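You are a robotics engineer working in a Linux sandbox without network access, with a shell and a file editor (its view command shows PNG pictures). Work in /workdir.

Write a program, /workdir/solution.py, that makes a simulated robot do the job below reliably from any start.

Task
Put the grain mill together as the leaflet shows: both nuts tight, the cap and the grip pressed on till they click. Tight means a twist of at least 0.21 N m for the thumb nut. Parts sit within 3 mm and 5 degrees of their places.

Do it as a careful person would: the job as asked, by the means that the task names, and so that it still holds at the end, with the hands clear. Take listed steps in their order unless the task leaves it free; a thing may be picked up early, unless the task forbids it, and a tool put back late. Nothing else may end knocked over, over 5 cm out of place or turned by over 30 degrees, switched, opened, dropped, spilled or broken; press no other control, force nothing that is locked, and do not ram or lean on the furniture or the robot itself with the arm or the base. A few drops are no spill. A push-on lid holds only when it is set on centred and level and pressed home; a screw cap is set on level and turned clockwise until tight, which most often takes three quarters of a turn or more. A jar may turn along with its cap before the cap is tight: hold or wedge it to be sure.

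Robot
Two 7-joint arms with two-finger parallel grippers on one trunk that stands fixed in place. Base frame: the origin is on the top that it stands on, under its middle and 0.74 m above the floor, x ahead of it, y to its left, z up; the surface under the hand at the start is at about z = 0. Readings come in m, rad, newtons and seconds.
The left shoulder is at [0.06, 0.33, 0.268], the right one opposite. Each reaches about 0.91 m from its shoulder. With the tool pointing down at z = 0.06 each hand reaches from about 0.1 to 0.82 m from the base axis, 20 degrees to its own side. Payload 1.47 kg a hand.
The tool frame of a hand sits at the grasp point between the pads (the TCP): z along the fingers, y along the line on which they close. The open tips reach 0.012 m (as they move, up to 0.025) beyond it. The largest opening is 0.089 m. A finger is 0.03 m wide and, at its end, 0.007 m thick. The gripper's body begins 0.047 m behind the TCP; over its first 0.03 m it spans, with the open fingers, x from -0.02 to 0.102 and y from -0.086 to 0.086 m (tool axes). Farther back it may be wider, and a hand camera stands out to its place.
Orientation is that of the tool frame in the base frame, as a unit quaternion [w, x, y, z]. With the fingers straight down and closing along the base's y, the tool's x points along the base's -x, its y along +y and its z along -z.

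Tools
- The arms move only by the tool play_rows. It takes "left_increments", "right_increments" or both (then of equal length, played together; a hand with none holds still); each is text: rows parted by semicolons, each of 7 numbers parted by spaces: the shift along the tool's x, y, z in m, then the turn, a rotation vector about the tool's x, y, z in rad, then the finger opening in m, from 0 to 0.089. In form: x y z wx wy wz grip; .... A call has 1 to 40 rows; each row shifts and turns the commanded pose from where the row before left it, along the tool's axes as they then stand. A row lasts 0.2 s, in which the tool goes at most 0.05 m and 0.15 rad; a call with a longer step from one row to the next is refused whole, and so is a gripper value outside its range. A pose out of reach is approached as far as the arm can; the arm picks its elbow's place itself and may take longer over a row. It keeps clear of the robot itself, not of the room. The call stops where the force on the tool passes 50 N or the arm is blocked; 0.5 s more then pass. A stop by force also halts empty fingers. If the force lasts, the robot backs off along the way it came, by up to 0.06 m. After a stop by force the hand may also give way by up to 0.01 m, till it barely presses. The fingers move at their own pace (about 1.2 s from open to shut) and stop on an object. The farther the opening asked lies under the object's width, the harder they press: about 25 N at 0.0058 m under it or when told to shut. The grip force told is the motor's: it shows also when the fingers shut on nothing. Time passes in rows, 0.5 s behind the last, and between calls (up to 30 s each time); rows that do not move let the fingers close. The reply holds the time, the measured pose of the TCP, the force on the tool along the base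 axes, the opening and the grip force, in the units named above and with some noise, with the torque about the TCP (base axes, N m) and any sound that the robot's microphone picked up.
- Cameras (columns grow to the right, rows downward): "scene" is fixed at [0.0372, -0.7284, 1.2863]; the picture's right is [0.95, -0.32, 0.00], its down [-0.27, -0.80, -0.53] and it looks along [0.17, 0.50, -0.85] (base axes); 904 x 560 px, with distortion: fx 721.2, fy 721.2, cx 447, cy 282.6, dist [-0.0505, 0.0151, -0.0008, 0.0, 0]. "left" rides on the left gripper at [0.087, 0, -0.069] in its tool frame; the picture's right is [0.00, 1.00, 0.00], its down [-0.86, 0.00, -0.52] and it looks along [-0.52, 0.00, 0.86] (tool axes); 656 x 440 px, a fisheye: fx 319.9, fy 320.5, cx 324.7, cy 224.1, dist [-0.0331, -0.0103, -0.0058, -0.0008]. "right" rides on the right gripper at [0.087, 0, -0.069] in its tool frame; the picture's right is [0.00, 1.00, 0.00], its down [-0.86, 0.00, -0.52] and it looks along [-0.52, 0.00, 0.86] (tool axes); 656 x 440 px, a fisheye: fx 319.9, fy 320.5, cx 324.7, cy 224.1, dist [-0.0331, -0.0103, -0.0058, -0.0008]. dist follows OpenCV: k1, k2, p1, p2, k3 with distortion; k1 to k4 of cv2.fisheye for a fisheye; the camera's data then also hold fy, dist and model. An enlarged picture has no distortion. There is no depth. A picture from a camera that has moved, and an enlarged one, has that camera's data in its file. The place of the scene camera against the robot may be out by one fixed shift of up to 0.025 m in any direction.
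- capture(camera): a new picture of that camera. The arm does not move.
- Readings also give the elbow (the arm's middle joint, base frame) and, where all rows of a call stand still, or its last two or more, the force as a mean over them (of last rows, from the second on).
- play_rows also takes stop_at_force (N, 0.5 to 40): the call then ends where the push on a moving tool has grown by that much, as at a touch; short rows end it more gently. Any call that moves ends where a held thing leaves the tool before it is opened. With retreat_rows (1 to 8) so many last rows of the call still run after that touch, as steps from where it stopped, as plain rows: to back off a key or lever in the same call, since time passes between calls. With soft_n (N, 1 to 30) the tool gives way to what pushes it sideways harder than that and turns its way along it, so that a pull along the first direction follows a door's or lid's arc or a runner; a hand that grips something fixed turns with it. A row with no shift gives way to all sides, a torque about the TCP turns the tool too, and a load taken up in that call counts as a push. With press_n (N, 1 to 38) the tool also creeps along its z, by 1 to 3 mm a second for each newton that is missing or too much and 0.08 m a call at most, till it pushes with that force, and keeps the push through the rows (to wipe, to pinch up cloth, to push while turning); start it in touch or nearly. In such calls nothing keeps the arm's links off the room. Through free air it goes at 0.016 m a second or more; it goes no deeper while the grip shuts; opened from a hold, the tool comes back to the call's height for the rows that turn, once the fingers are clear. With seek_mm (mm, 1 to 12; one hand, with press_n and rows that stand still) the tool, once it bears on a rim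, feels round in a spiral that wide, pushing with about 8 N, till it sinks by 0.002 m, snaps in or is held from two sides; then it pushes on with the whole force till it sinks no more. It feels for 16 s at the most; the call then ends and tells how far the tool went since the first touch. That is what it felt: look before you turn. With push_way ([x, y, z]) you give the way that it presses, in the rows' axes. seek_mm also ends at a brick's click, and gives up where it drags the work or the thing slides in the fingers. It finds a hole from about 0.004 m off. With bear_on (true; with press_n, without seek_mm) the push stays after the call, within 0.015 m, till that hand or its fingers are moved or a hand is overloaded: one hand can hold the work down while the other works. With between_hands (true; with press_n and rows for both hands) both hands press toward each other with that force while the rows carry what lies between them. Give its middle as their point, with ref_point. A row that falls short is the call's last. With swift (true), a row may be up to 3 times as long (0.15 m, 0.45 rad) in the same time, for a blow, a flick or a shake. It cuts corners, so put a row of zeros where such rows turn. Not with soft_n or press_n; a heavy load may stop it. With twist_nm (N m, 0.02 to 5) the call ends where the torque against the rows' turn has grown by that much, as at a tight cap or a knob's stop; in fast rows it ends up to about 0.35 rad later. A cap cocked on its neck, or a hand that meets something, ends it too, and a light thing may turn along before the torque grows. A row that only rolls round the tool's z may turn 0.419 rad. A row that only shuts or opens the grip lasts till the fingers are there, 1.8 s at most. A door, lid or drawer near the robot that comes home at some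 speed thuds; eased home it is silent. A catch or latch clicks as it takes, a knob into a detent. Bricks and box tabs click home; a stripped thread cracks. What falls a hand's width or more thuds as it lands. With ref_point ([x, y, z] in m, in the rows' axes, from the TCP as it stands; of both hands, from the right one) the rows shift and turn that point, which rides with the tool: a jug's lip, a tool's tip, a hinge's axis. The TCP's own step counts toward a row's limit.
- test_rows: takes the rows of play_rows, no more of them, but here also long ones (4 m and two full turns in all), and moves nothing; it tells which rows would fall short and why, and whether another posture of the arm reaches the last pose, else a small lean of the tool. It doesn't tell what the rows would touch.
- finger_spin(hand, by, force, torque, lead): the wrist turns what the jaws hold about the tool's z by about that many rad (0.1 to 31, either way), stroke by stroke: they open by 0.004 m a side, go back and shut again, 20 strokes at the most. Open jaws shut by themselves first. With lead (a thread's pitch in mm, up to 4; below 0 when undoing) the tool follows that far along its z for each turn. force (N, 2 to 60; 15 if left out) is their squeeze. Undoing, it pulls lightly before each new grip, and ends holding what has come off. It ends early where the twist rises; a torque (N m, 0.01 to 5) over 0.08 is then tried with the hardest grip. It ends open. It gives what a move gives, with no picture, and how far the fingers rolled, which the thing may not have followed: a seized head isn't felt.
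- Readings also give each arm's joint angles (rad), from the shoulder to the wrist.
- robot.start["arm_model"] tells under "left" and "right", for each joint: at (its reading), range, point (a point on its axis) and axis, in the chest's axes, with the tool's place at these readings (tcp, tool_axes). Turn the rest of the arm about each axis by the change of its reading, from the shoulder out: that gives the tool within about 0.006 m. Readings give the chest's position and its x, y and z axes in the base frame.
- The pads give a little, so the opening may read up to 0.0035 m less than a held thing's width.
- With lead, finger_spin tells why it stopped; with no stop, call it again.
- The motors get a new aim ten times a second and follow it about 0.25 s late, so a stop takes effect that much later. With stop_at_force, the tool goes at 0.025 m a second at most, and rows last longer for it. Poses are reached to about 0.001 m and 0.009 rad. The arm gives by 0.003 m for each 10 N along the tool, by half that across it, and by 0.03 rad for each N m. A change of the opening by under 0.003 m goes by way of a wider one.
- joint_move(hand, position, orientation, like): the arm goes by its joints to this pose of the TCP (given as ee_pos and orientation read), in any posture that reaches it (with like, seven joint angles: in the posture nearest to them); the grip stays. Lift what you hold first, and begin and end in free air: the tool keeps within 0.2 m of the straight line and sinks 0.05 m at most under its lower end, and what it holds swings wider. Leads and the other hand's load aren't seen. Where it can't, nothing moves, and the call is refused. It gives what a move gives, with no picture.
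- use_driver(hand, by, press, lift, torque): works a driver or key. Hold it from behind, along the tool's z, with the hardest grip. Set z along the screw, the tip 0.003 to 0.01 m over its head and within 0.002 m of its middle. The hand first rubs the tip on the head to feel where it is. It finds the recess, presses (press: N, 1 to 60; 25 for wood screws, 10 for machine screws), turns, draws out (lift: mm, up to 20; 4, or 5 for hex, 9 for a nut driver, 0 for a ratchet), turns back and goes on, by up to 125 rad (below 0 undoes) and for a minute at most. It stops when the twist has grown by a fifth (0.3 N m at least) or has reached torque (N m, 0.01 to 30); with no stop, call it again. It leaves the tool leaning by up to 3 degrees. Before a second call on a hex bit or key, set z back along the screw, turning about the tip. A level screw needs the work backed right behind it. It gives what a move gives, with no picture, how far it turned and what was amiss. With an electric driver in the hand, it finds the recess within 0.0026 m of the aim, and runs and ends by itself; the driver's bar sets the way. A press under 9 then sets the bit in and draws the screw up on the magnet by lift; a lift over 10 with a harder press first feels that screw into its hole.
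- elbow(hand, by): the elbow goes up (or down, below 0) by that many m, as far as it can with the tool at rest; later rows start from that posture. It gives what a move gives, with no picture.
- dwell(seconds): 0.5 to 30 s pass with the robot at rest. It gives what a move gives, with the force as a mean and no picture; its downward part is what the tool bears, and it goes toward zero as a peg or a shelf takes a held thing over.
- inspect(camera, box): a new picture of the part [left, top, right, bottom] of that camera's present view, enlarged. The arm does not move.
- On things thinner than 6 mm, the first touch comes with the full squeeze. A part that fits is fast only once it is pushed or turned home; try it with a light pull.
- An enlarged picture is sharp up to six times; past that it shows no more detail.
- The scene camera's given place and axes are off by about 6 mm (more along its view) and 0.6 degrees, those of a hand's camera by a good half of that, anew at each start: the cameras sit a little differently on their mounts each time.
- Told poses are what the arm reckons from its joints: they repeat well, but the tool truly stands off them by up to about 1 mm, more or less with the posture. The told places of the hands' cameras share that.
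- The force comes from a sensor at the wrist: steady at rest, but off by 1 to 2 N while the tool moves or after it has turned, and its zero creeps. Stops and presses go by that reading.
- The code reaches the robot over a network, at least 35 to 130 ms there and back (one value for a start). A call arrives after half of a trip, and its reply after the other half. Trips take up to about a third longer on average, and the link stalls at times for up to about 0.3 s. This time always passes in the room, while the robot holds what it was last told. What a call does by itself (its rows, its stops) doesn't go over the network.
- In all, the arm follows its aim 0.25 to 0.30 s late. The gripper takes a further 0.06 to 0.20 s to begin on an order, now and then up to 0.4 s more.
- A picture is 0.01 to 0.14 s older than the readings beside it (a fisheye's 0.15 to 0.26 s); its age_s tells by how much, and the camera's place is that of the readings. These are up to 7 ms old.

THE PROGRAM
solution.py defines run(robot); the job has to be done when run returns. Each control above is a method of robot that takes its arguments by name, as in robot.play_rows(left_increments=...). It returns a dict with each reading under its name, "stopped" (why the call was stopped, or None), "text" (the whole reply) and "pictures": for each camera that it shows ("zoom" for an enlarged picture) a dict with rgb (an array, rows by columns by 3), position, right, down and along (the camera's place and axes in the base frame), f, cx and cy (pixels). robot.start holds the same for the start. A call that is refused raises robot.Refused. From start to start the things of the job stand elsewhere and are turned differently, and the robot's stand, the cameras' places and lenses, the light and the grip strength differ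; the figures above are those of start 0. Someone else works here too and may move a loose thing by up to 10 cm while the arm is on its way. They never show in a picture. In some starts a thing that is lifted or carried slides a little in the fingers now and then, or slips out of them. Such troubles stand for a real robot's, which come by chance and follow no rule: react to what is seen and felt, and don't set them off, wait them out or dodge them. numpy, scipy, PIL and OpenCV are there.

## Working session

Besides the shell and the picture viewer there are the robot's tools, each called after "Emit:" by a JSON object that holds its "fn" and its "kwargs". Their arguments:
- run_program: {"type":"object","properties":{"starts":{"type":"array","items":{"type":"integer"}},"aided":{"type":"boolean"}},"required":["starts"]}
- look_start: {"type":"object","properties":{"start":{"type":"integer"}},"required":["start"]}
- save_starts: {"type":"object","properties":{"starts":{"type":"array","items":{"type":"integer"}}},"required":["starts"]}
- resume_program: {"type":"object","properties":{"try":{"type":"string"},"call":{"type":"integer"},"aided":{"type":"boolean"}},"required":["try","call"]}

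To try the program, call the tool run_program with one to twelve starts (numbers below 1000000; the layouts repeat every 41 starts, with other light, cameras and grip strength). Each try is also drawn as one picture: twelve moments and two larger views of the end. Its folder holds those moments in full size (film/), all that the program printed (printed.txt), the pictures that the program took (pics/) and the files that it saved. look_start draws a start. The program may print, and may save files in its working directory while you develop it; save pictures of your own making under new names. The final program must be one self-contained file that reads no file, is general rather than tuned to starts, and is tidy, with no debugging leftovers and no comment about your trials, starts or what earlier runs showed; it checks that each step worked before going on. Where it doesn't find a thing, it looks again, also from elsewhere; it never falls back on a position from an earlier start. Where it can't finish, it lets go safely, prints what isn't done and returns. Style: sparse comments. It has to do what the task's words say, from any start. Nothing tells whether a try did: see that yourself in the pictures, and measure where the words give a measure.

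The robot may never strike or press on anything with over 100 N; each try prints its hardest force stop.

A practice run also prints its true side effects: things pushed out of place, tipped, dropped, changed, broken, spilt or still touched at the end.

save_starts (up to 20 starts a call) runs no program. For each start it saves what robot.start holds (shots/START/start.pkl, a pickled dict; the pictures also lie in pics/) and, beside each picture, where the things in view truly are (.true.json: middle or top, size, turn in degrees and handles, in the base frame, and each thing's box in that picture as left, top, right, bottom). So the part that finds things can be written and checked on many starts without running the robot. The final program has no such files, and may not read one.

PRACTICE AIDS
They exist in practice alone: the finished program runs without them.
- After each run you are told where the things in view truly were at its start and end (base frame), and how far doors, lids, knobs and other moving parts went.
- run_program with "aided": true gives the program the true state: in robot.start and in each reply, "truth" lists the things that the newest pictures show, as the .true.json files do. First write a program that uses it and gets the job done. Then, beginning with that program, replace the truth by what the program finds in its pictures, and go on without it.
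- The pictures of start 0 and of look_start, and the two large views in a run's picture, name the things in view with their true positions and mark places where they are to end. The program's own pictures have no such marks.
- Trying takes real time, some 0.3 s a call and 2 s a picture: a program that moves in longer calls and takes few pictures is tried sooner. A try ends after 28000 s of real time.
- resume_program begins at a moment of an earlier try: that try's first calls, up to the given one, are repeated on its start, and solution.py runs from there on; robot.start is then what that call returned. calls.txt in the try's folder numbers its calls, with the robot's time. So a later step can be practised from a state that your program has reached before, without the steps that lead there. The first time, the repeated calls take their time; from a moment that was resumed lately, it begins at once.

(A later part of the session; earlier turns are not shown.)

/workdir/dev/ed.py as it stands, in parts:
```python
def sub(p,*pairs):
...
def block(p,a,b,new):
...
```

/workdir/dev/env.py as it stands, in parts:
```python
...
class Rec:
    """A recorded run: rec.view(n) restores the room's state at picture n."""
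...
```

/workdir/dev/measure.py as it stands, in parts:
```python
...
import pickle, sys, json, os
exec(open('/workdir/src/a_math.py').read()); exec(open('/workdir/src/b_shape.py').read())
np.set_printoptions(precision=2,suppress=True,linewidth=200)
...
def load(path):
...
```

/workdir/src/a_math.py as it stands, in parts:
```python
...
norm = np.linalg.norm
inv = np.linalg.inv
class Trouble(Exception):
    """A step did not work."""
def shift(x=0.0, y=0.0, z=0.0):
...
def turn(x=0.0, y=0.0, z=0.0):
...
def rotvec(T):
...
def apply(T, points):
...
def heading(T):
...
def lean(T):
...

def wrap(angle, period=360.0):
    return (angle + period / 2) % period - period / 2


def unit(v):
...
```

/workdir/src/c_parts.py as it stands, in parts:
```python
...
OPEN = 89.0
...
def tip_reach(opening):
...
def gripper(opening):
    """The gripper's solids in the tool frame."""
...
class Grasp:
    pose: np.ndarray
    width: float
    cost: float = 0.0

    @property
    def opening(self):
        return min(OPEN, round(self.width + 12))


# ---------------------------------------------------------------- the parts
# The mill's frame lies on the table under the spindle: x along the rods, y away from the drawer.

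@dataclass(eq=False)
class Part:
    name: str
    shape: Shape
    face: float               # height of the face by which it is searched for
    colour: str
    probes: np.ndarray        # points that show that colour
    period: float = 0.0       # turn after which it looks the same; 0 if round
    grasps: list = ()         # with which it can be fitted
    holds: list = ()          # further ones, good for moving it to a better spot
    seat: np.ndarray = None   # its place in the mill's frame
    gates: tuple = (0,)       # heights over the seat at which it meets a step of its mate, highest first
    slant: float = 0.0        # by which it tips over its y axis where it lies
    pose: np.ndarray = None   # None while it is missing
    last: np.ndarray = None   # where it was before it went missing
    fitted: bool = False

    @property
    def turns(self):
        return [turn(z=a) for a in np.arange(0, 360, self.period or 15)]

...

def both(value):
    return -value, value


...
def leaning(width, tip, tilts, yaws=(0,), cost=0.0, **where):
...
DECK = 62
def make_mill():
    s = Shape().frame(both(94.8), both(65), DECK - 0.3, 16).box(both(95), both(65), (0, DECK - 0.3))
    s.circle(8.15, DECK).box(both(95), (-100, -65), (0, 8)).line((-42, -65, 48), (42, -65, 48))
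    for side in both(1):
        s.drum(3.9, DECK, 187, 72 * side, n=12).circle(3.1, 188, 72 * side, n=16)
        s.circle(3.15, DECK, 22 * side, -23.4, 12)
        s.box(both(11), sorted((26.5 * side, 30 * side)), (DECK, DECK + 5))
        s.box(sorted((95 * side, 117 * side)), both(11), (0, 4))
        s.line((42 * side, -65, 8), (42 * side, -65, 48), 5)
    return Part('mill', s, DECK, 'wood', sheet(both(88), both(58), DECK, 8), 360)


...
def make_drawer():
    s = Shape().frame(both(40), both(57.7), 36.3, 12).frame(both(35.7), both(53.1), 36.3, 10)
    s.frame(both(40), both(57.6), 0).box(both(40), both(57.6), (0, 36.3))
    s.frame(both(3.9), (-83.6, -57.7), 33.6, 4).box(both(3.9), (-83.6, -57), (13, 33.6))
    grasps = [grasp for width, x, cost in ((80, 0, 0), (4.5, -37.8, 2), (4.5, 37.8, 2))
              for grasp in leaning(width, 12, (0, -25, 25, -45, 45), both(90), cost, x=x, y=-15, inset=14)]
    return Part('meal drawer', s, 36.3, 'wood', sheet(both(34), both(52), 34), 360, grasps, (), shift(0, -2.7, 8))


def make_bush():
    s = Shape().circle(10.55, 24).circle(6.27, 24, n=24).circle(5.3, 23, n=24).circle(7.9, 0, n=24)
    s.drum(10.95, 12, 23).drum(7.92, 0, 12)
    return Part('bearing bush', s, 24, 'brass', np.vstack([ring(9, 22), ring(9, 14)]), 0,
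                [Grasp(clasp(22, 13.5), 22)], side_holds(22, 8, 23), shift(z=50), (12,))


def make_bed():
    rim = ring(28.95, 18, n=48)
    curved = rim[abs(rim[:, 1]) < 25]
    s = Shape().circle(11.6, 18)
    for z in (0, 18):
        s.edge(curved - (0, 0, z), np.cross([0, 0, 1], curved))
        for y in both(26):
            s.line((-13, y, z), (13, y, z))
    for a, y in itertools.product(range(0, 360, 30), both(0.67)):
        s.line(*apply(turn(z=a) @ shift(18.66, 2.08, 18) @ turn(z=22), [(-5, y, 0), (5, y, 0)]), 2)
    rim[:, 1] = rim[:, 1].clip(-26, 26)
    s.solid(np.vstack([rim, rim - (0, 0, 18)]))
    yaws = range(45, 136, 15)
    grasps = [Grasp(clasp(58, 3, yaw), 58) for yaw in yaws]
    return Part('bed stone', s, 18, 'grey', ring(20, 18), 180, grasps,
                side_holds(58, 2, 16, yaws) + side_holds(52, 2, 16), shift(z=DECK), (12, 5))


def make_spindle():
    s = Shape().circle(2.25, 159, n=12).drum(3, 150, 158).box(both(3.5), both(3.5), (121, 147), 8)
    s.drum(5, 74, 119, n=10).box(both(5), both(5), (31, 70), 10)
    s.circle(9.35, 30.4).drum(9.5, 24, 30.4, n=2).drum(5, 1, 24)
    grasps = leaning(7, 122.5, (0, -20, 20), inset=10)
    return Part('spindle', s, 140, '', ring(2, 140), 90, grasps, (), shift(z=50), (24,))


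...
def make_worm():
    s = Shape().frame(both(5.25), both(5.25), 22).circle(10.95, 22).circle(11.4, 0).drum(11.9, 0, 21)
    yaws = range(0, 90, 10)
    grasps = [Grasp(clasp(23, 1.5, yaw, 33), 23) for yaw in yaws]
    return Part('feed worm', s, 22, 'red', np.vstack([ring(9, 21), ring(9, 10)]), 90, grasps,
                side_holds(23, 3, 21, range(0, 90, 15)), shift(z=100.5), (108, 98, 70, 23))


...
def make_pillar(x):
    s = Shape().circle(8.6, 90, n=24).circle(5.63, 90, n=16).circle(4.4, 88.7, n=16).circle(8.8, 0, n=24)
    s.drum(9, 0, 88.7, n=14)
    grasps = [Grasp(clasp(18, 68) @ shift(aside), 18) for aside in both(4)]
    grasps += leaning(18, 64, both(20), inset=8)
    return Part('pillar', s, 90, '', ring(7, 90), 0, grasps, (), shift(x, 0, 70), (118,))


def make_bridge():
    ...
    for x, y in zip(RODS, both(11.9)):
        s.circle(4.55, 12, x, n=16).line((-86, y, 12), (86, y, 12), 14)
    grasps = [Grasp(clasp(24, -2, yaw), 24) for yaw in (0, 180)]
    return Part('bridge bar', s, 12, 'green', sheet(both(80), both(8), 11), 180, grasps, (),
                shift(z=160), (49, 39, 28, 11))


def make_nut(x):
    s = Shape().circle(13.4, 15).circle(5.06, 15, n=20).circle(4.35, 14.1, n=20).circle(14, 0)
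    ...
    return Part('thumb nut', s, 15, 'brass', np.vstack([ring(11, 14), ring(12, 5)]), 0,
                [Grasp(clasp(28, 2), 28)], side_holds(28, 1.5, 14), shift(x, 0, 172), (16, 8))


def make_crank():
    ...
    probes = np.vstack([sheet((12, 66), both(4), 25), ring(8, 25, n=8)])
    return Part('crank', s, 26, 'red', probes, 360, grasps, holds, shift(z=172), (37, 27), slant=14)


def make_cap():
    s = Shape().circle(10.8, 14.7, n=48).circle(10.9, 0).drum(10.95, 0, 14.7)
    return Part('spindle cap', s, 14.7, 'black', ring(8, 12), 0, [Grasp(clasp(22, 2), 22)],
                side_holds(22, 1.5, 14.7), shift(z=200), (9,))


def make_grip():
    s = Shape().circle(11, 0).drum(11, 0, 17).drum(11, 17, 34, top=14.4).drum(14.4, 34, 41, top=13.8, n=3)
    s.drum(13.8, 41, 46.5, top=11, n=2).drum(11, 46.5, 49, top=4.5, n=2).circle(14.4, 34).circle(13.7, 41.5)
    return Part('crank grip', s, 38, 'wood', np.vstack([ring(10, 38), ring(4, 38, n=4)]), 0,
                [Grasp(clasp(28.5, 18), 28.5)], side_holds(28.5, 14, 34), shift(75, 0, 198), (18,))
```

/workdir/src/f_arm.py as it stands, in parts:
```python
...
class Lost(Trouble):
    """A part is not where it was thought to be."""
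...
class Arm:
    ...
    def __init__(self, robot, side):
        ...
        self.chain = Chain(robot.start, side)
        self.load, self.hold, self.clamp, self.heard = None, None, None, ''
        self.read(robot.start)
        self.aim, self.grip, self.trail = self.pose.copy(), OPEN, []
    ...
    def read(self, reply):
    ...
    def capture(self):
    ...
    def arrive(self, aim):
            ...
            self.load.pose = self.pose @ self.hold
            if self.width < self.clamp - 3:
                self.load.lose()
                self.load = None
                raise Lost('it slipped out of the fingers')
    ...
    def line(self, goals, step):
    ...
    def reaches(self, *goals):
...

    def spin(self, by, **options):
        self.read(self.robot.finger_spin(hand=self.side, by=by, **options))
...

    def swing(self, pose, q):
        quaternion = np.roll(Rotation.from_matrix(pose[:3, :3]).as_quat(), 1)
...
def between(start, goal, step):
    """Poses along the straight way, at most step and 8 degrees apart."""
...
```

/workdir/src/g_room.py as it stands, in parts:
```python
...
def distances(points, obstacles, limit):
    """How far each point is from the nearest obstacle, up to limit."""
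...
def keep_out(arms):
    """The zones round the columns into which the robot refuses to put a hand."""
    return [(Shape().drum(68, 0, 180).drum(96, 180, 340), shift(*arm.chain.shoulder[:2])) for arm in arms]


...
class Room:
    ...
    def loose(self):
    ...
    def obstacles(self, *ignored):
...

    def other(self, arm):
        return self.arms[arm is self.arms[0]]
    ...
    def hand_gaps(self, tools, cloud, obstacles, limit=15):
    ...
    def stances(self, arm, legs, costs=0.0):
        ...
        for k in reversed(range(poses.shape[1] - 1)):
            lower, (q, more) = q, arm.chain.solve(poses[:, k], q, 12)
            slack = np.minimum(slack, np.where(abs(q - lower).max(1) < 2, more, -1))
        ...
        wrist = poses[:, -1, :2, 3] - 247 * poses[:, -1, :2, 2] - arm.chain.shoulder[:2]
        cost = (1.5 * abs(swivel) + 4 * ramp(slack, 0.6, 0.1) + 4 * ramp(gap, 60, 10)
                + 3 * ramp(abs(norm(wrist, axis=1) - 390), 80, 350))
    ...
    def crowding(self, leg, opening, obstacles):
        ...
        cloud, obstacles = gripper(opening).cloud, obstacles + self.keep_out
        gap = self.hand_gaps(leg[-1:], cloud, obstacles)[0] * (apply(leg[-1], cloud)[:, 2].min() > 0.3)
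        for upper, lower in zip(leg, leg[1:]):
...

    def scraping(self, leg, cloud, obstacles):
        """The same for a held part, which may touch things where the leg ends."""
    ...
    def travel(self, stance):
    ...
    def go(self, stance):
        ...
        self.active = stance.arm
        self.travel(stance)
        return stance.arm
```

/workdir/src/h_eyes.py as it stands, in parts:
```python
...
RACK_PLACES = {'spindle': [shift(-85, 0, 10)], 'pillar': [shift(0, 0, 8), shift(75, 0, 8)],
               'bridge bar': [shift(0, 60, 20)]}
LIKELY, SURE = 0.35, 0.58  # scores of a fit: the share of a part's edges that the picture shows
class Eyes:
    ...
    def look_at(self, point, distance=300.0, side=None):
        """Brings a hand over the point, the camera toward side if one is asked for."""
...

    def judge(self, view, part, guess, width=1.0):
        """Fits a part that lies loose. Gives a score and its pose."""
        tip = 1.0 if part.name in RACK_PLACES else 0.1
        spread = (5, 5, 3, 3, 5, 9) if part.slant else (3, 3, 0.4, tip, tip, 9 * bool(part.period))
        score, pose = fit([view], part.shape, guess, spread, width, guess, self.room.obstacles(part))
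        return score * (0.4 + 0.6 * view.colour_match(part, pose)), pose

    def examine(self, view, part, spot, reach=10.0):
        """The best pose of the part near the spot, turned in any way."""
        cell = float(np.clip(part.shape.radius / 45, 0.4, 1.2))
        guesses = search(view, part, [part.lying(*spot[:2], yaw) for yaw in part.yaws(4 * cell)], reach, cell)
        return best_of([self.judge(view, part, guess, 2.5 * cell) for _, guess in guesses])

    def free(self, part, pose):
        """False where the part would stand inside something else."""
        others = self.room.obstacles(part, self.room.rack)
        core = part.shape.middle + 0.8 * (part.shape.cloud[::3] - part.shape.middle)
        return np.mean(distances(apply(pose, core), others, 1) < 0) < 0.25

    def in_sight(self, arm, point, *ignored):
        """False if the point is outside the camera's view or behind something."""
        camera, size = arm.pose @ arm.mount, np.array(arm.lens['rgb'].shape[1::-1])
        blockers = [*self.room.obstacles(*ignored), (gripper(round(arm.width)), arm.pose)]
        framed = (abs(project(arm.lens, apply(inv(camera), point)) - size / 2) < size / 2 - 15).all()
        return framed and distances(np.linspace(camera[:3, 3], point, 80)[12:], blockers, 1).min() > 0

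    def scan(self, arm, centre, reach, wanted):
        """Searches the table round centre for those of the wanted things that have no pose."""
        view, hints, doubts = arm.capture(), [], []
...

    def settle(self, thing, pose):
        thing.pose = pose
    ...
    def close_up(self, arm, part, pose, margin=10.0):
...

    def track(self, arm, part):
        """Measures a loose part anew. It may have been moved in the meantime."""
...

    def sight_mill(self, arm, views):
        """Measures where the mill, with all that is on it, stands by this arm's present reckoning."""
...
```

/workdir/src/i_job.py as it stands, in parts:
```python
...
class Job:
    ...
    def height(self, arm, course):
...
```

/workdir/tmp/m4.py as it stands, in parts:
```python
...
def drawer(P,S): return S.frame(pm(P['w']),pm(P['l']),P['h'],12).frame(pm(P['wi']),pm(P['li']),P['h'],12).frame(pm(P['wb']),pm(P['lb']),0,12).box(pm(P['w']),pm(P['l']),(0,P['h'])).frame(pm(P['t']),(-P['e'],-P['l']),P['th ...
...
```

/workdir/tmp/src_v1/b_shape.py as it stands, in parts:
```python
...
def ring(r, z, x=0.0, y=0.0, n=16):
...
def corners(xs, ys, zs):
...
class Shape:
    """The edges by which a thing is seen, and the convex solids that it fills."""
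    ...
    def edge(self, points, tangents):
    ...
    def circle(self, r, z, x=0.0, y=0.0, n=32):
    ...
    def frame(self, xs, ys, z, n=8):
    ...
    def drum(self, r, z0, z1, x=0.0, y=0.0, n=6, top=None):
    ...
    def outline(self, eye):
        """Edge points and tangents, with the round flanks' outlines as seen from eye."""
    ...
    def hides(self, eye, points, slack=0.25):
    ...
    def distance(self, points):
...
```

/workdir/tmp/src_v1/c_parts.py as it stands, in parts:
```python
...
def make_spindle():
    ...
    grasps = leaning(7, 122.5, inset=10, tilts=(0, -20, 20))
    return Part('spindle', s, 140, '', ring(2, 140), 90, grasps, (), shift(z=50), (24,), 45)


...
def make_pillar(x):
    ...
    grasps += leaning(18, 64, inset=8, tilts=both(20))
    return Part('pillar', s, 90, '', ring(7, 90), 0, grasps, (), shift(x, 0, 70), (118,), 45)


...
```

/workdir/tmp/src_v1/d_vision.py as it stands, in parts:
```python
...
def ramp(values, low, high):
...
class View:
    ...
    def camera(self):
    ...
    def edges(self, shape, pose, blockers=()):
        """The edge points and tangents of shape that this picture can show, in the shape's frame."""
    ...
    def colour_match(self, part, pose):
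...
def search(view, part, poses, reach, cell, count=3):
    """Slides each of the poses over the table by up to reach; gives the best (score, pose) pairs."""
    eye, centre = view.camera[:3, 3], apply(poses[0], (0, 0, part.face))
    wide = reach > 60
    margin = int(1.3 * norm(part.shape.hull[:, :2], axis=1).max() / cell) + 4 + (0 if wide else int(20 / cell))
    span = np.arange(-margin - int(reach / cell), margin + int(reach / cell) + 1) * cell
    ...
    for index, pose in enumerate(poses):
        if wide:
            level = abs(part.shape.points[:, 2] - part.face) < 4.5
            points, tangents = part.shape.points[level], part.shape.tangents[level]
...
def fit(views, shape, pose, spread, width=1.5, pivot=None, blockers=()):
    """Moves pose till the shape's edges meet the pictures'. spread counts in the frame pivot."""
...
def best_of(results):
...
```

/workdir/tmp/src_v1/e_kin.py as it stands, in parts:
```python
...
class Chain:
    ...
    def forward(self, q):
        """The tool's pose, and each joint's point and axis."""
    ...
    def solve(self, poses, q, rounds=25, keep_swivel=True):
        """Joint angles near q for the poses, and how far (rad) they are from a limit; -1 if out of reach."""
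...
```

```bash
cd /workdir; cat > tmp/t14.py <<'E'
exec(open('/workdir/dev/env.py').read())
import re
cases=[]
for s in (2,5,7,9,6):
    r=Rec(f'013_start{s}'); sw=[int(m[1]) for m in re.finditer(r'\[(\d+) \d+s\] +(swing|\. finger)',open(r.d+'/log.txt').read())]
    ns=sorted(r.v)
    for a,b in zip(ns,ns[1:]):
        if any(a<n<=b for n in sw): continue
        for arm,d,e in zip(r.room.arms,r.v[a]['state']['arms'],r.v[b]['state']['arms']):
            if abs(d['q']-e['q']).max()>0.2: cases.append((arm,d['q'],e['q']))
for steps,rounds in ((1,12),(4,4),(20,3)):
  E=[]
  for arm,q0,q1 in cases:
    A,B=arm.chain.forward([q0,q1])[0]; q=q0[None]
    for T in between(A,B,norm(A[:3,3]-B[:3,3])/steps+0.01): q=arm.chain.solve(T[None],q,rounds,False)[0]
    E.append((q0[2],q1[2],q[0,2],q0[1]))
  E=np.array(E); print(steps,len(E),'const',abs(E[:,1]-E[:,0]).max(),np.std(E[:,1]-E[:,0]),'minnorm',abs(E[:,1]-E[:,2]).max(),np.std(E[:,1]-E[:,2]))
print(E[np.argsort(-abs(E[:,1]-E[:,0]))[:8]])
E
python tmp/t14.py
```

```text
1 140 const 0.6349999999999999 0.08658693755470302 minnorm 0.4005009300554101 0.04691972630309331
4 140 const 0.6349999999999999 0.08658693755470302 minnorm 0.40307653007803035 0.04415197143799721
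20 140 const 0.6349999999999999 0.08658693755470302 minnorm 0.40192190357988133 0.04364920669318274
[[ 1.    1.63  1.63 -0.7 ]
 [ 1.    1.63  1.63 -0.7 ]
 [ 0.6   0.96  0.97 -0.76]
 [ 0.05 -0.14 -0.18 -0.44]
 [ 0.55  0.71  1.12 -1.14]
 [ 0.31  0.44  0.43 -0.52]
 [ 0.1   0.01  0.09  0.14]
 [ 0.14  0.05  0.14 -0.1 ]]
```

```bash
cd /workdir; K='examine|judge|track|swing|\. play|hardest'; for x in "5 146 152" "7 139 143" "9 191 195" "2 316 320" "2 490 494" "2 521 525" "7 426 430" "7 496 500"; do set -- $x; echo "-- $1"; python dev/show.py 013_start$1 $2 $3 "$K" | grep -v 'play \w* [0-9]* {}' | sed -E "s/play \w+ [0-9]+ //; s/\{'press_n': 8, 'seek_mm': 3\} True/SEEK/; s/\{saf: 5\} //; s/ w [0-9.]+//" | cut -c1-170; done
```

```text
-- 5
147 sight_mill 0.70 [-0.07 0.53 0.02] [-0.01 0.03 -0.06]
148 sight_load 0.98 [-0.4 0.1 0.26] [-0.15 -0.13 -0.]
149 False err [0.3 -0.5 15.1] F [0. 0.1 0.5] part [0.4 0.3 62.0] [-0.0 0.1 104.9]
150 sight_load 0.98 [-0.35 0.09 0.19] [-0.23 -0.02 -0.]
151 {'press_n': 8, 'seek_mm': 3} False err [0.4 1.4 -12.4] F [-0.5 -0.1 0.6] part [-1.2 0.4 49.8] [-0.3 -0.2 104.9]
152 False err [0.5 0.7 2.3] F [-0.1 0.2 0.9] part [-0.7 0.5 49.6] [-0.1 -0.1 105.0]
-- 7
139 sight_load 0.97 [-0.4 0.06 -0.21] [0.05 -0.33 -0.]
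140 False err [0.3 0.1 14.7] F [-0.3 0.1 -0.4] part [-0.0 0.1 61.1] [-0.1 -0.2 -75.0]
141 sight_load 0.98 [-0.46 0.07 -0.17] [0.1 -0.26 0.]
142 {'press_n': 8, 'seek_mm': 3} False err [-1.0 0.4 -11.3] F [0.7 0.5 0.1] part [-0.1 -0.5 49.7] [1.1 0.2 -74.2]
143 False err [-0.6 0.1 2.2] F [0. 0.4 0.8] part [-0.2 -0.5 49.5] [-0.0 0.2 -74.8]
-- 9
191 sight_load 0.99 [0.27 -0. 0.5] [-0.03 -0.16 -0.]
192 False err [0.4 -0.2 15.8] F [0.5 -0.1 -0.8] part [0.2 0.4 62.1] [0.0 0.0 75.0]
193 sight_load 0.99 [0.2 -0.01 0.44] [-0.12 0.21 -0.]
194 {'press_n': 8, 'seek_mm': 3} False err [1.8 0.6 -12.7] F [-0.2 -0.1 0.] part [-0.2 1.6 49.5] [-0.6 -0.1 74.2]
195 True err [0.8 -0.1 2.3] F [0.2 0.1 3.5] part [0.2 0.8 49.4] [-0.0 -0.1 75.3]
-- 2
316 True err [0.3 -0.1 0.3] F [0.2 -0.5 -0.6] part [0.2 0.4 212.1] [0.2 -0.1 -90.1]
317 False err [0.4 0.6 5.0] F [-0.6 -0.6 0.3] part [-0.2 0.8 110.4] [0.6 0.2 -90.2]
318 sight_load 0.60 [-0.18 -0.11 0.73] [0.1 0.97 -0.59]
319 SEEK err [0.1 0.1 -5.2] F [1.3 1.9 7.4] part [-0.1 0.9 106.9] [1.3 0.1 -89.3]
320 False err [-0.5 -0.6 1.9] F [1.8 0.6 1.1] part [0.9 -0.6 106.3] [-0.0 -0.1 -90.2]
-- 2
490 sight_load 0.82 [-0.05 -0.18 0.15] [-0.07 -0.38 -0.]
491 False err [0.4 -0.2 10.2] F [-0.2 0.6 0.8] part [-0.3 1.4 206.9] [-0.6 -0.3 -179.8]
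492 sight_load 0.83 [-0.03 -0.14 0.11] [-0.06 -0.18 -0.]
493 {'press_n': 8, 'seek_mm': 3} False err [-0.3 0.4 -7.0] F [-0.7 0.4 1.2] part [-0.5 0.9 199.8] [0.7 0.5 -179.8]
494 False err [0.1 0.3 2.4] F [-0.6 0.9 1.1] part [-0.5 1.1 199.8] [0.2 -0.3 -179.8]
-- 2
521 sight_load 0.74 [0.66 -0.09 -0.9] [-0.28 -0.38 -0.01]
522 False err [0.9 0.4 17.3] F [0.1 0. -0.3] part [73.9 -1.1 212.4] [0.0 0.1 0.3]
523 sight_load 0.73 [0.61 -0.14 -1.0] [-0.02 -2.9 0.07]
524 {'press_n': 8, 'seek_mm': 3} False err [0.1 -1.1 -14.6] F [0.3 -0.9 1.6] part [77.2 -1.8 197.9] [0.2 -2.3 0.2]
525 False err [-0.0 -0.5 2.7] F [0.5 -1.8 1.1] part [74.9 -2.0 198.2] [0.0 -0.1 0.0]
-- 7
426 sight_load 0.76 [0.62 -0.13 -0.2] [0.01 0.96 -0.]
427 False err [0.1 -0.0 4.4] F [-0.3 0.9 0.4] part [-0.4 0.1 173.9] [0.1 0.6 -2.1]
428 sight_load 0.73 [0.67 -0.18 -0.47] [-0.05 1.3 -0.01]
429 SEEK err [0.2 1.3 -0.7] F [0.7 1.6 5.5] part [-1.8 -0.5 173.6] [0.0 0.7 -0.8]
430 False err [-0.5 0.3 4.7] F [0.3 1. 1.] part [-0.5 -0.8 173.5] [-0.1 0.2 -1.7]
-- 7
496 sight_load 0.77 [0.38 -0.03 -0.8] [0.03 -0.16 -0.]
497 False err [-0.1 0.4 16.] F [0. 0. -0.1] part [73.8 -2.1 212.6] [-0.1 -0.1 0.0]
498 sight_load 0.73 [0.19 -0.06 -0.67] [0.11 -2.8 0.04]
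499 {'press_n': 8, 'seek_mm': 3} False err [1.0 -0.6 -15.0] F [-0.4 -1.1 2.] part [76.6 -0.8 197.5] [0.1 -2.2 -0.1]
500 False err [1.0 -0.9 1.3] F [-0.2 -0.5 1.7] part [76.3 -0.9 197.6] [-0.1 -1.7 -0.1]
```

```bash
cd /workdir; cp -r src tmp/src_013; python - <<'E'
exec(open('dev/ed.py').read())
P='src/c_parts.py'
sub('src/a_math.py',("def wrap(","""def spun(pose, point, yaw):
    return shift(*point) @ turn(z=yaw) @ shift(*-point) @ pose


def wrap("""))
block(P,"    slant: float = 0.0","def both(",'''    rests: tuple = (UPRIGHT,)  # how it can lie on the table, the usual way first
    waists: tuple = ()        # where to grip it once it has fallen over, if not round its middle
    pose: np.ndarray = None   # None while it is missing
    last: np.ndarray = None   # where it lay before it went missing
    strayed: bool = False     # it has gone missing, so it may lie in any way and on anything
    fitted: bool = False

    @property
    def turns(self):
        return [turn(z=a) for a in np.arange(0, 360, self.period or 15)]

    def alike(self, pose):
        """The poses in which it looks and lies the same."""
        return [pose @ t for t in self.turns if (pose @ t)[2, :3] @ pose[2, :3] > 0.97]

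    def lose(self):
        self.last = self.last if self.pose is None else self.pose
        self.pose, self.fitted, self.strayed = None, False, True

    def bottom(self, pose):
        return apply(pose, self.shape.hull)[:, 2].min()

    def lying(self, x, y, yaw=0.0, rest=None):
        pose = shift(x, y) @ turn(z=yaw) @ (self.rests[0] if rest is None else rest)
        return shift(z=-self.bottom(pose)) @ pose

    def focus(self, pose):
        """The point over its middle at the height of the outline that shows from above."""
        x, y, z = self.shape.middle
        return apply(pose, (x, y, self.face if upright(pose) else z if lean(pose) < 135 else 0))

    def spins(self, pose, arc):
        """The pose in all headings, so close together that the rim moves by arc from one to the next."""
        pivot, period = self.focus(pose), self.period if abs(pose[2, 2]) > 0.9 else 360
        reach = norm((apply(pose, self.shape.hull) - pivot)[:, :2], axis=1).max()
        count = int(np.radians(period) * reach / arc) + 1
        return [spun(pose, pivot, yaw) for yaw in np.linspace(0, period, count, endpoint=False)]

    def girth_grasp(self, waist, axle, toward, floors):
        """Grips the waist, closing along axle. floors: (up, gap) that the fingers keep over its lowest point."""
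        hand = shift(*waist)
        hand[:3, :3] = np.c_[np.cross(axle, toward), axle, toward]
        for up, gap in floors:
            tips = apply(hand, corners(both(15.5), (0,), (10,))) @ up
            hand = shift(*up * max(0, (self.shape.hull @ up).min() + gap - tips.min())) @ hand
        x, y, z = apply(inv(hand), self.shape.cloud).T
        across = y[(abs(x) < 15.5) & (z < 10)]
        if len(across) and np.ptp(across) < OPEN - 6:
            width = np.ptp(across)
            grasp = Grasp(hand @ shift(0, across.min() + width / 2, 10 - tip_reach(width)), width)
            if gripper(grasp.opening).distance(apply(inv(grasp.pose), self.shape.cloud)).min() > 2:
                return grasp

    def turnings(self, pose, rests=None):
        """Grasps by which it is tipped a quarter turn toward upright, or at a cost just moved as it lies."""
        up, grasps = pose[2, :3], []
        rests = rests or [rest for rest in self.rests if lean(rest) < lean(pose)]
        for rest, waist, side in itertools.product(rests, self.waists or [self.shape.middle], both(1)):
            axle = np.cross(up, rest[2, :3])
            for angle in (36, 45, 54, 0, 20, -20) * bool(norm(axle) > 0.6):
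                toward = -apply(turn(*unit(axle) * angle), up)
                floors = [(up, 1.5), (rest[2, :3], min(1.5, self.shape.high[2] - 19))][:1 + (angle > 20)]
                grasp = self.girth_grasp(waist, side * unit(axle), toward, floors)
                if grasp:
                    as_it_lies = shift(*-self.focus(pose)) @ pose
                    grasp.rest, grasp.cost = (rest, 0) if angle > 20 else (as_it_lies, 20)
                    grasps.append(grasp)
        return grasps


def upright(pose):
    return lean(pose) < 40


def fallen(shape, *tips):
    return [turn(*tip) @ shift(*-shape.middle) for tip in tips]


''')
sub(P,("    cost: float = 0.0\n\n    @property\n    def opening","    cost: float = 0.0\n    rest: np.ndarray = None  # how the part lies once it is set down, if not in the usual way\n\n    @property\n    def opening"),
("y away from the drawer.\n","y away from the drawer.\n\nUPRIGHT = np.eye(4)\nSIDE, OVER = (0, 90), (0, 180)\n\n"),
("    grasps = [grasp for width, x, cost in ((80, 0, 0), (4.5, -37.8, 2), (4.5, 37.8, 2))\n              for grasp in leaning(width, 12, (0, -25, 25, -45, 45), both(90), cost, x=x, y=-15, inset=14)]\n",
 "    grasps = []\n    for width, x, cost in ((80.5, 0, 0), (4.5, -37.8, 2), (4.5, 37.8, 2)):\n        grasps += leaning(width, 12, (0, -25, 25), both(90), cost, x=x, y=-15, inset=14)\n        grasps += leaning(width, 16, (-45, 42), both(90), cost, x=x, y=-15, inset=6)\n"),
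("360, grasps, (), shift(0, -2.7, 8))","360, grasps, (),\n                shift(0, -2.7, 8))"),
("    s.drum(10.95, 12, 23).drum(7.92, 0, 12)","    s.drum(10.95, 12, 23).drum(7.92, 0, 12).circle(5.3, 0, n=24).circle(10.95, 12, n=24)"),
("shift(z=50), (12,))","shift(z=50), (12,),\n                (UPRIGHT, *fallen(s, SIDE, OVER)))"),
("    s = Shape().circle(11.6, 18)\n    for z in (0, 18):\n        s.edge(","    s = Shape()\n    for z in (0, 18):\n        s.circle(11.6, z).edge("),
("shift(z=DECK), (12, 5))","shift(z=DECK), (12, 5),\n                (UPRIGHT, *fallen(s, (90, 0), OVER)))"),
("    s.circle(9.35, 30.4).drum(9.5, 24, 30.4, n=2).drum(5, 1, 24)\n","    s.circle(9.35, 30.4).circle(9.45, 24).drum(9.5, 24, 30.4, n=2).drum(5, 1, 24).circle(5, 1, n=24)\n    s.frame(both(5), both(5), 30.5, 4)\n"),
("90, grasps, (), shift(z=50), (24,))","90, grasps, (), shift(z=50), (24,),\n                (UPRIGHT, *fallen(s, (0, 93))), [(0, 0, 62)])"),
("shift(z=100.5), (108, 98, 70, 23))","shift(z=100.5), (108, 98, 70, 23),\n                (UPRIGHT, *fallen(s, SIDE)))"),
("shift(x, 0, 70), (118,))","shift(x, 0, 70), (118,),\n                (UPRIGHT, *fallen(s, SIDE)))"),
("shift(z=160), (49, 39, 28, 11))","shift(z=160), (49, 39, 28, 11), (UPRIGHT, *fallen(s, (90, 0))))"),
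("s.circle(4.55, 12, x, n=16).line((-86, y, 12), (86, y, 12), 14)","s.circle(4.55, 12, x, n=16).line((-86, y, 12), (86, y, 12), 14).line((-86, y, 0), (86, y, 0), 14)"),
("shift(x, 0, 172), (16, 8))","shift(x, 0, 172), (16, 8),\n                (UPRIGHT, *fallen(s, SIDE)))"),
("shift(z=172), (37, 27), slant=14)","shift(z=172), (37, 27),\n                (turn(y=14), *fallen(s, (90, 0), (-90, 0), (0, 192))), [(30, 0, 22), (75, 0, 46)])"),
("shift(z=200), (9,))","shift(z=200), (9,), (UPRIGHT, *fallen(s, SIDE, OVER)))"),
(".circle(10.9, 0).drum(10.95, 0, 14.7)",".circle(10.9, 0).circle(4, 0).drum(10.95, 0, 14.7)"),
("Shape().circle(11, 0).drum(11, 0, 17)","Shape().circle(11, 0).circle(5, 0, n=16).drum(11, 0, 17)"),
("shift(75, 0, 198), (18,))","shift(75, 0, 198), (18,),\n                (UPRIGHT, *fallen(s, (0, 84.3))))"),
)
sub('src/d_vision.py',
("apply(poses[0], (0, 0, part.face))\n    wide = reach > 60\n    margin = int(1.3 * norm(part.shape.hull[:, :2], axis=1).max() / cell)","part.focus(poses[0])\n    wide, radius = reach > 60, norm((apply(poses[0], part.shape.hull) - centre)[:, :2], axis=1).max()\n    margin = int(1.3 * radius / cell)"),
("        if wide:\n            level","        if wide and not upright(pose):\n            above = apply(inv(pose), centre + (0, 0, 1000))\n            points, tangents, seen = part.shape.outline(above)\n            seen &= ~part.shape.hides(above, points)\n            points, tangents, probes = points[seen], tangents[seen], part.probes\n        elif wide:\n            level"))
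sub('src/f_arm.py',
("                self.load.lose()\n","                self.load.pose = None\n                self.load.lose()\n"),
("        self.load, self.hold, self.clamp, self.heard = None, None, None, ''\n","        self.load, self.grasp, self.hold, self.clamp, self.heard = None, None, None, None, ''\n"),
("            if self.width < self.clamp - 3:","            if abs(self.width - self.clamp) > 3 or 'left the tool' in str(self.reply['stopped']):"))
block('src/f_arm.py',"    def spin(self","    def swing(","")
sub('src/g_room.py',
('''    """The zones round the columns into which the robot refuses to put a hand."""
    return [(Shape().drum(68, 0, 180).drum(96, 180, 340), shift(*arm.chain.shoulder[:2])) for arm in arms]
''','''    """The zones round its own stand into which the robot refuses to put a hand."""
    column, clamp = Shape().drum(68, 0, 180).drum(96, 180, 340), Shape().box((-145, 76), both(41), (70, 113))
    return [(clamp, np.eye(4)), *((column, shift(*arm.chain.shoulder[:2])) for arm in arms)]
'''),
("arm.chain.solve(poses[:, k], q, 12)","arm.chain.solve(poses[:, k], q, 12, keep_swivel=False)"),
("cost = (1.5 * abs(swivel) + 4 *","cost = (1.5 * abs(swivel) + 0.15 * abs(q[:, 6]) + 4 *"),
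("        self.travel(stance)\n        return stance.arm","        self.travel(stance)\n        if len(stance.leg) > 2 and not stance.arm.reaches(*stance.leg[1:], *stance.leg[1::-1]):\n            self.dead_ends.append(stance)\n            raise Trouble('the hand cannot get there')\n        return stance.arm"),
("    def other(self, arm):",'''    def floor(self, point):
        """The height of the table, rack or mill under the point."""
        heights = np.array([0, 8, DECK])
        ground = [(thing.shape, thing.pose) for thing in (self.mill, self.rack) if thing.pose is not None]
        return heights[np.sum(distances(corners(*point[:2, None], (4, 50)), ground, 1) < 0)]

    def other(self, arm):'''))
block('src/g_room.py',"        gap = self.hand_gaps(leg[-1:], cloud","    def scraping",'''        tools = (tool for upper, lower in zip(leg[-2::-1], leg[::-1]) for tool in between(lower, upper, 6))
        tool, least = leg[-1], 12 * (apply(leg[-1], cloud)[:, 2].min() > 0.3)
        while tool is not None and least > 0.3:
            gap = self.hand_gaps([tool], cloud, obstacles, 50)[0]
            tool, least = next(itertools.islice(tools, max(0, int(gap / 6)), None), None), min(least, gap)
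        return 8 * ramp(least, 12, 0) ** 2 if least > 0.3 else np.inf

''')
H='src/h_eyes.py'
block(H,"    def judge(self","    def free(self",'''    def judge(self, view, part, guess, width=1.0):
        """Fits a part that lies loose. Gives a score and its pose."""
        tip, pivot = 1.0 if part.name in RACK_PLACES or part.strayed else 0.1, guess
        spread = (3, 3, 0.4 + part.strayed, tip, tip, 9 * bool(part.period))
        if lean(guess) > 5:
            spread, pivot = (5, 5, 2, 3, 3, 9), shift(*part.focus(guess))
        score, pose = fit([view], part.shape, guess, spread, width, pivot, self.room.obstacles(part))
        return score * (0.4 + 0.6 * view.colour_match(part, pose)), pose

    def examine(self, view, part, guess):
        """The best pose of the part near the guess, in any heading."""
        cell = float(np.clip(part.shape.radius / 45, 0.4, 1.2))
        guesses = search(view, part, part.spins(guess, 4 * cell), 10, cell)
        return best_of([self.judge(view, part, pose, 2.5 * cell) for _, pose in guesses])

    def identify(self, arm, part, guess):
        """Takes a close look. A part that has strayed is tried in all the ways in which it can lie."""
        view, guesses = self.close_up(arm, part, guess, 18), [guess]
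        if part.strayed and part.shape.radius < 60:
            middle = apply(guess, part.shape.middle)
            ray = (view.camera[:3, 3] - middle) / (view.camera[2, 3] - middle[2])
            for pose in (part.lying(0, 0, rest=rest) for rest in part.rests):
                own = apply(pose, part.shape.middle)
                guesses.append(shift(*middle + ray * (self.room.floor(middle) + own[2] - middle[2]) - own) @ pose)
        results = [self.examine(view, part, pose) for pose in guesses]
        return max(results, key=lambda r: (r[0] - LIKELY) * len(view.edges(part.shape, r[1])[0]) ** 0.5)

''')
block(H,"    def scan(self","    def settle(",'''    def hints(self, view, part, centre, reach):
        """Scores and poses of what looks like the part from afar."""
        room, hints = self.room, []
        cell = float(np.clip(part.shape.radius / 25, 1.4, 1.8 if part.strayed else 2.5))
        for rest in part.rests if part.strayed else part.rests[:1]:
            for level in (0, DECK) if part.strayed else (0,):
                poses = part.spins(shift(z=level) @ part.lying(*centre[:2], rest=rest), 3.5 * cell)
                for score, pose in search(view, part, poses, reach, cell):
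                    step = room.floor(part.focus(pose)) - level if part.strayed else 0
                    if abs(step) < 10:
                        hints.append((score, shift(z=step) @ pose))
        return hints + [(1.0, part.last)] * (part.last is not None)

    def scan(self, arm, centre, reach, wanted):
        """Searches round centre for those of the wanted things that have no pose."""
        view, doubts = arm.capture(), []
        hints = [(score, part, pose) for part in wanted if part.pose is None
                 for score, pose in self.hints(view, part, centre, reach) if score > 0.45]
        for _, part, guess in sorted(hints, key=lambda hint: -hint[0]):
            if part.pose is None and self.free(part, guess) and self.in_sight(arm, part.focus(guess), self.room.rack):
                score, pose = self.identify(arm, part, guess)
                if score > SURE and not part.strayed and self.free(part, pose):
                    self.settle(part, pose)
                elif score > LIKELY:
                    doubts.append((score, part, pose))
        for _, part, guess in sorted(doubts, key=lambda doubt: -doubt[0])[:len(wanted) + 3]:
            if part.pose is None and self.free(part, guess):
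                arm = self.look_at(apply(guess, part.shape.middle), 200 + part.shape.radius / 2)
                score, pose = self.identify(arm, part, guess)
                if score > (LIKELY + SURE) / 2 and self.free(part, pose):
                    self.settle(part, pose)

''')
block(H,"    def track(self","    def sight_mill(",'''    def track(self, arm, part, earlier=None):
        """Measures a loose part anew, as it may have been moved. An earlier view helps with its height."""
        view = self.close_up(arm, part, part.pose, 15)
        results = [self.judge(view, part, part.pose, 1.5)]
        if results[0][0] < 0.6:
            results += [self.judge(view, part, shift(*way) @ part.pose, 1.5) for way in ring(2.5, 0, n=6)]
            results.append(self.examine(view, part, part.pose))
        score, pose = best_of(results)
        if score < LIKELY:
            raise Lost('it is no longer where it was')
        if earlier and (part.strayed or lean(pose) > 5):
            middle = apply(pose, part.shape.middle)
            starts = [shift(*far * unit(view.camera[:3, 3] - middle)) @ pose for far in range(-9, 13, 3)]
            joint, better = best_of([fit([earlier, view], part.shape, start, (3, 3, 3, 3, 3, 3), 1.5, shift(*middle),
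                                         self.room.obstacles(part)) for start in starts])
            pose = better if joint > 0.8 * score else pose
        part.pose = min((pose @ t for t in part.turns), key=lambda p: norm(rotvec(inv(part.pose) @ p)))
        return view

    def sight_load(self, arm):
        """Measures how the part sits in the fingers: it may have slid down or swung round the pads."""
        part, results = arm.load, []
        view = self.close_up(arm, part, arm.pose @ arm.hold)
        pads = arm.pose @ shift(z=12)
        step = min(4.0, np.degrees(2.5 / norm(apply(arm.hold, part.shape.hull), axis=1).max()))
        for drop, swing in itertools.product((0, 3, 6, 9), (0, -1, 1, -2, 2)):
            start = shift(z=-drop) @ pads @ turn(y=swing * step) @ shift(z=-12) @ arm.hold
            score, pose = fit([view], part.shape, start, (0.7, 0.3, 0.7, 0.3, 1.5, 1.0), 1.2, pads)
            results.append((score - 0.03 * bool(drop) - 0.015 * abs(swing), pose))
        score, pose = best_of(results)
        if score > LIKELY:
            arm.hold = inv(arm.pose) @ pose
        return score

''')
E
```

```text
(no output)
```

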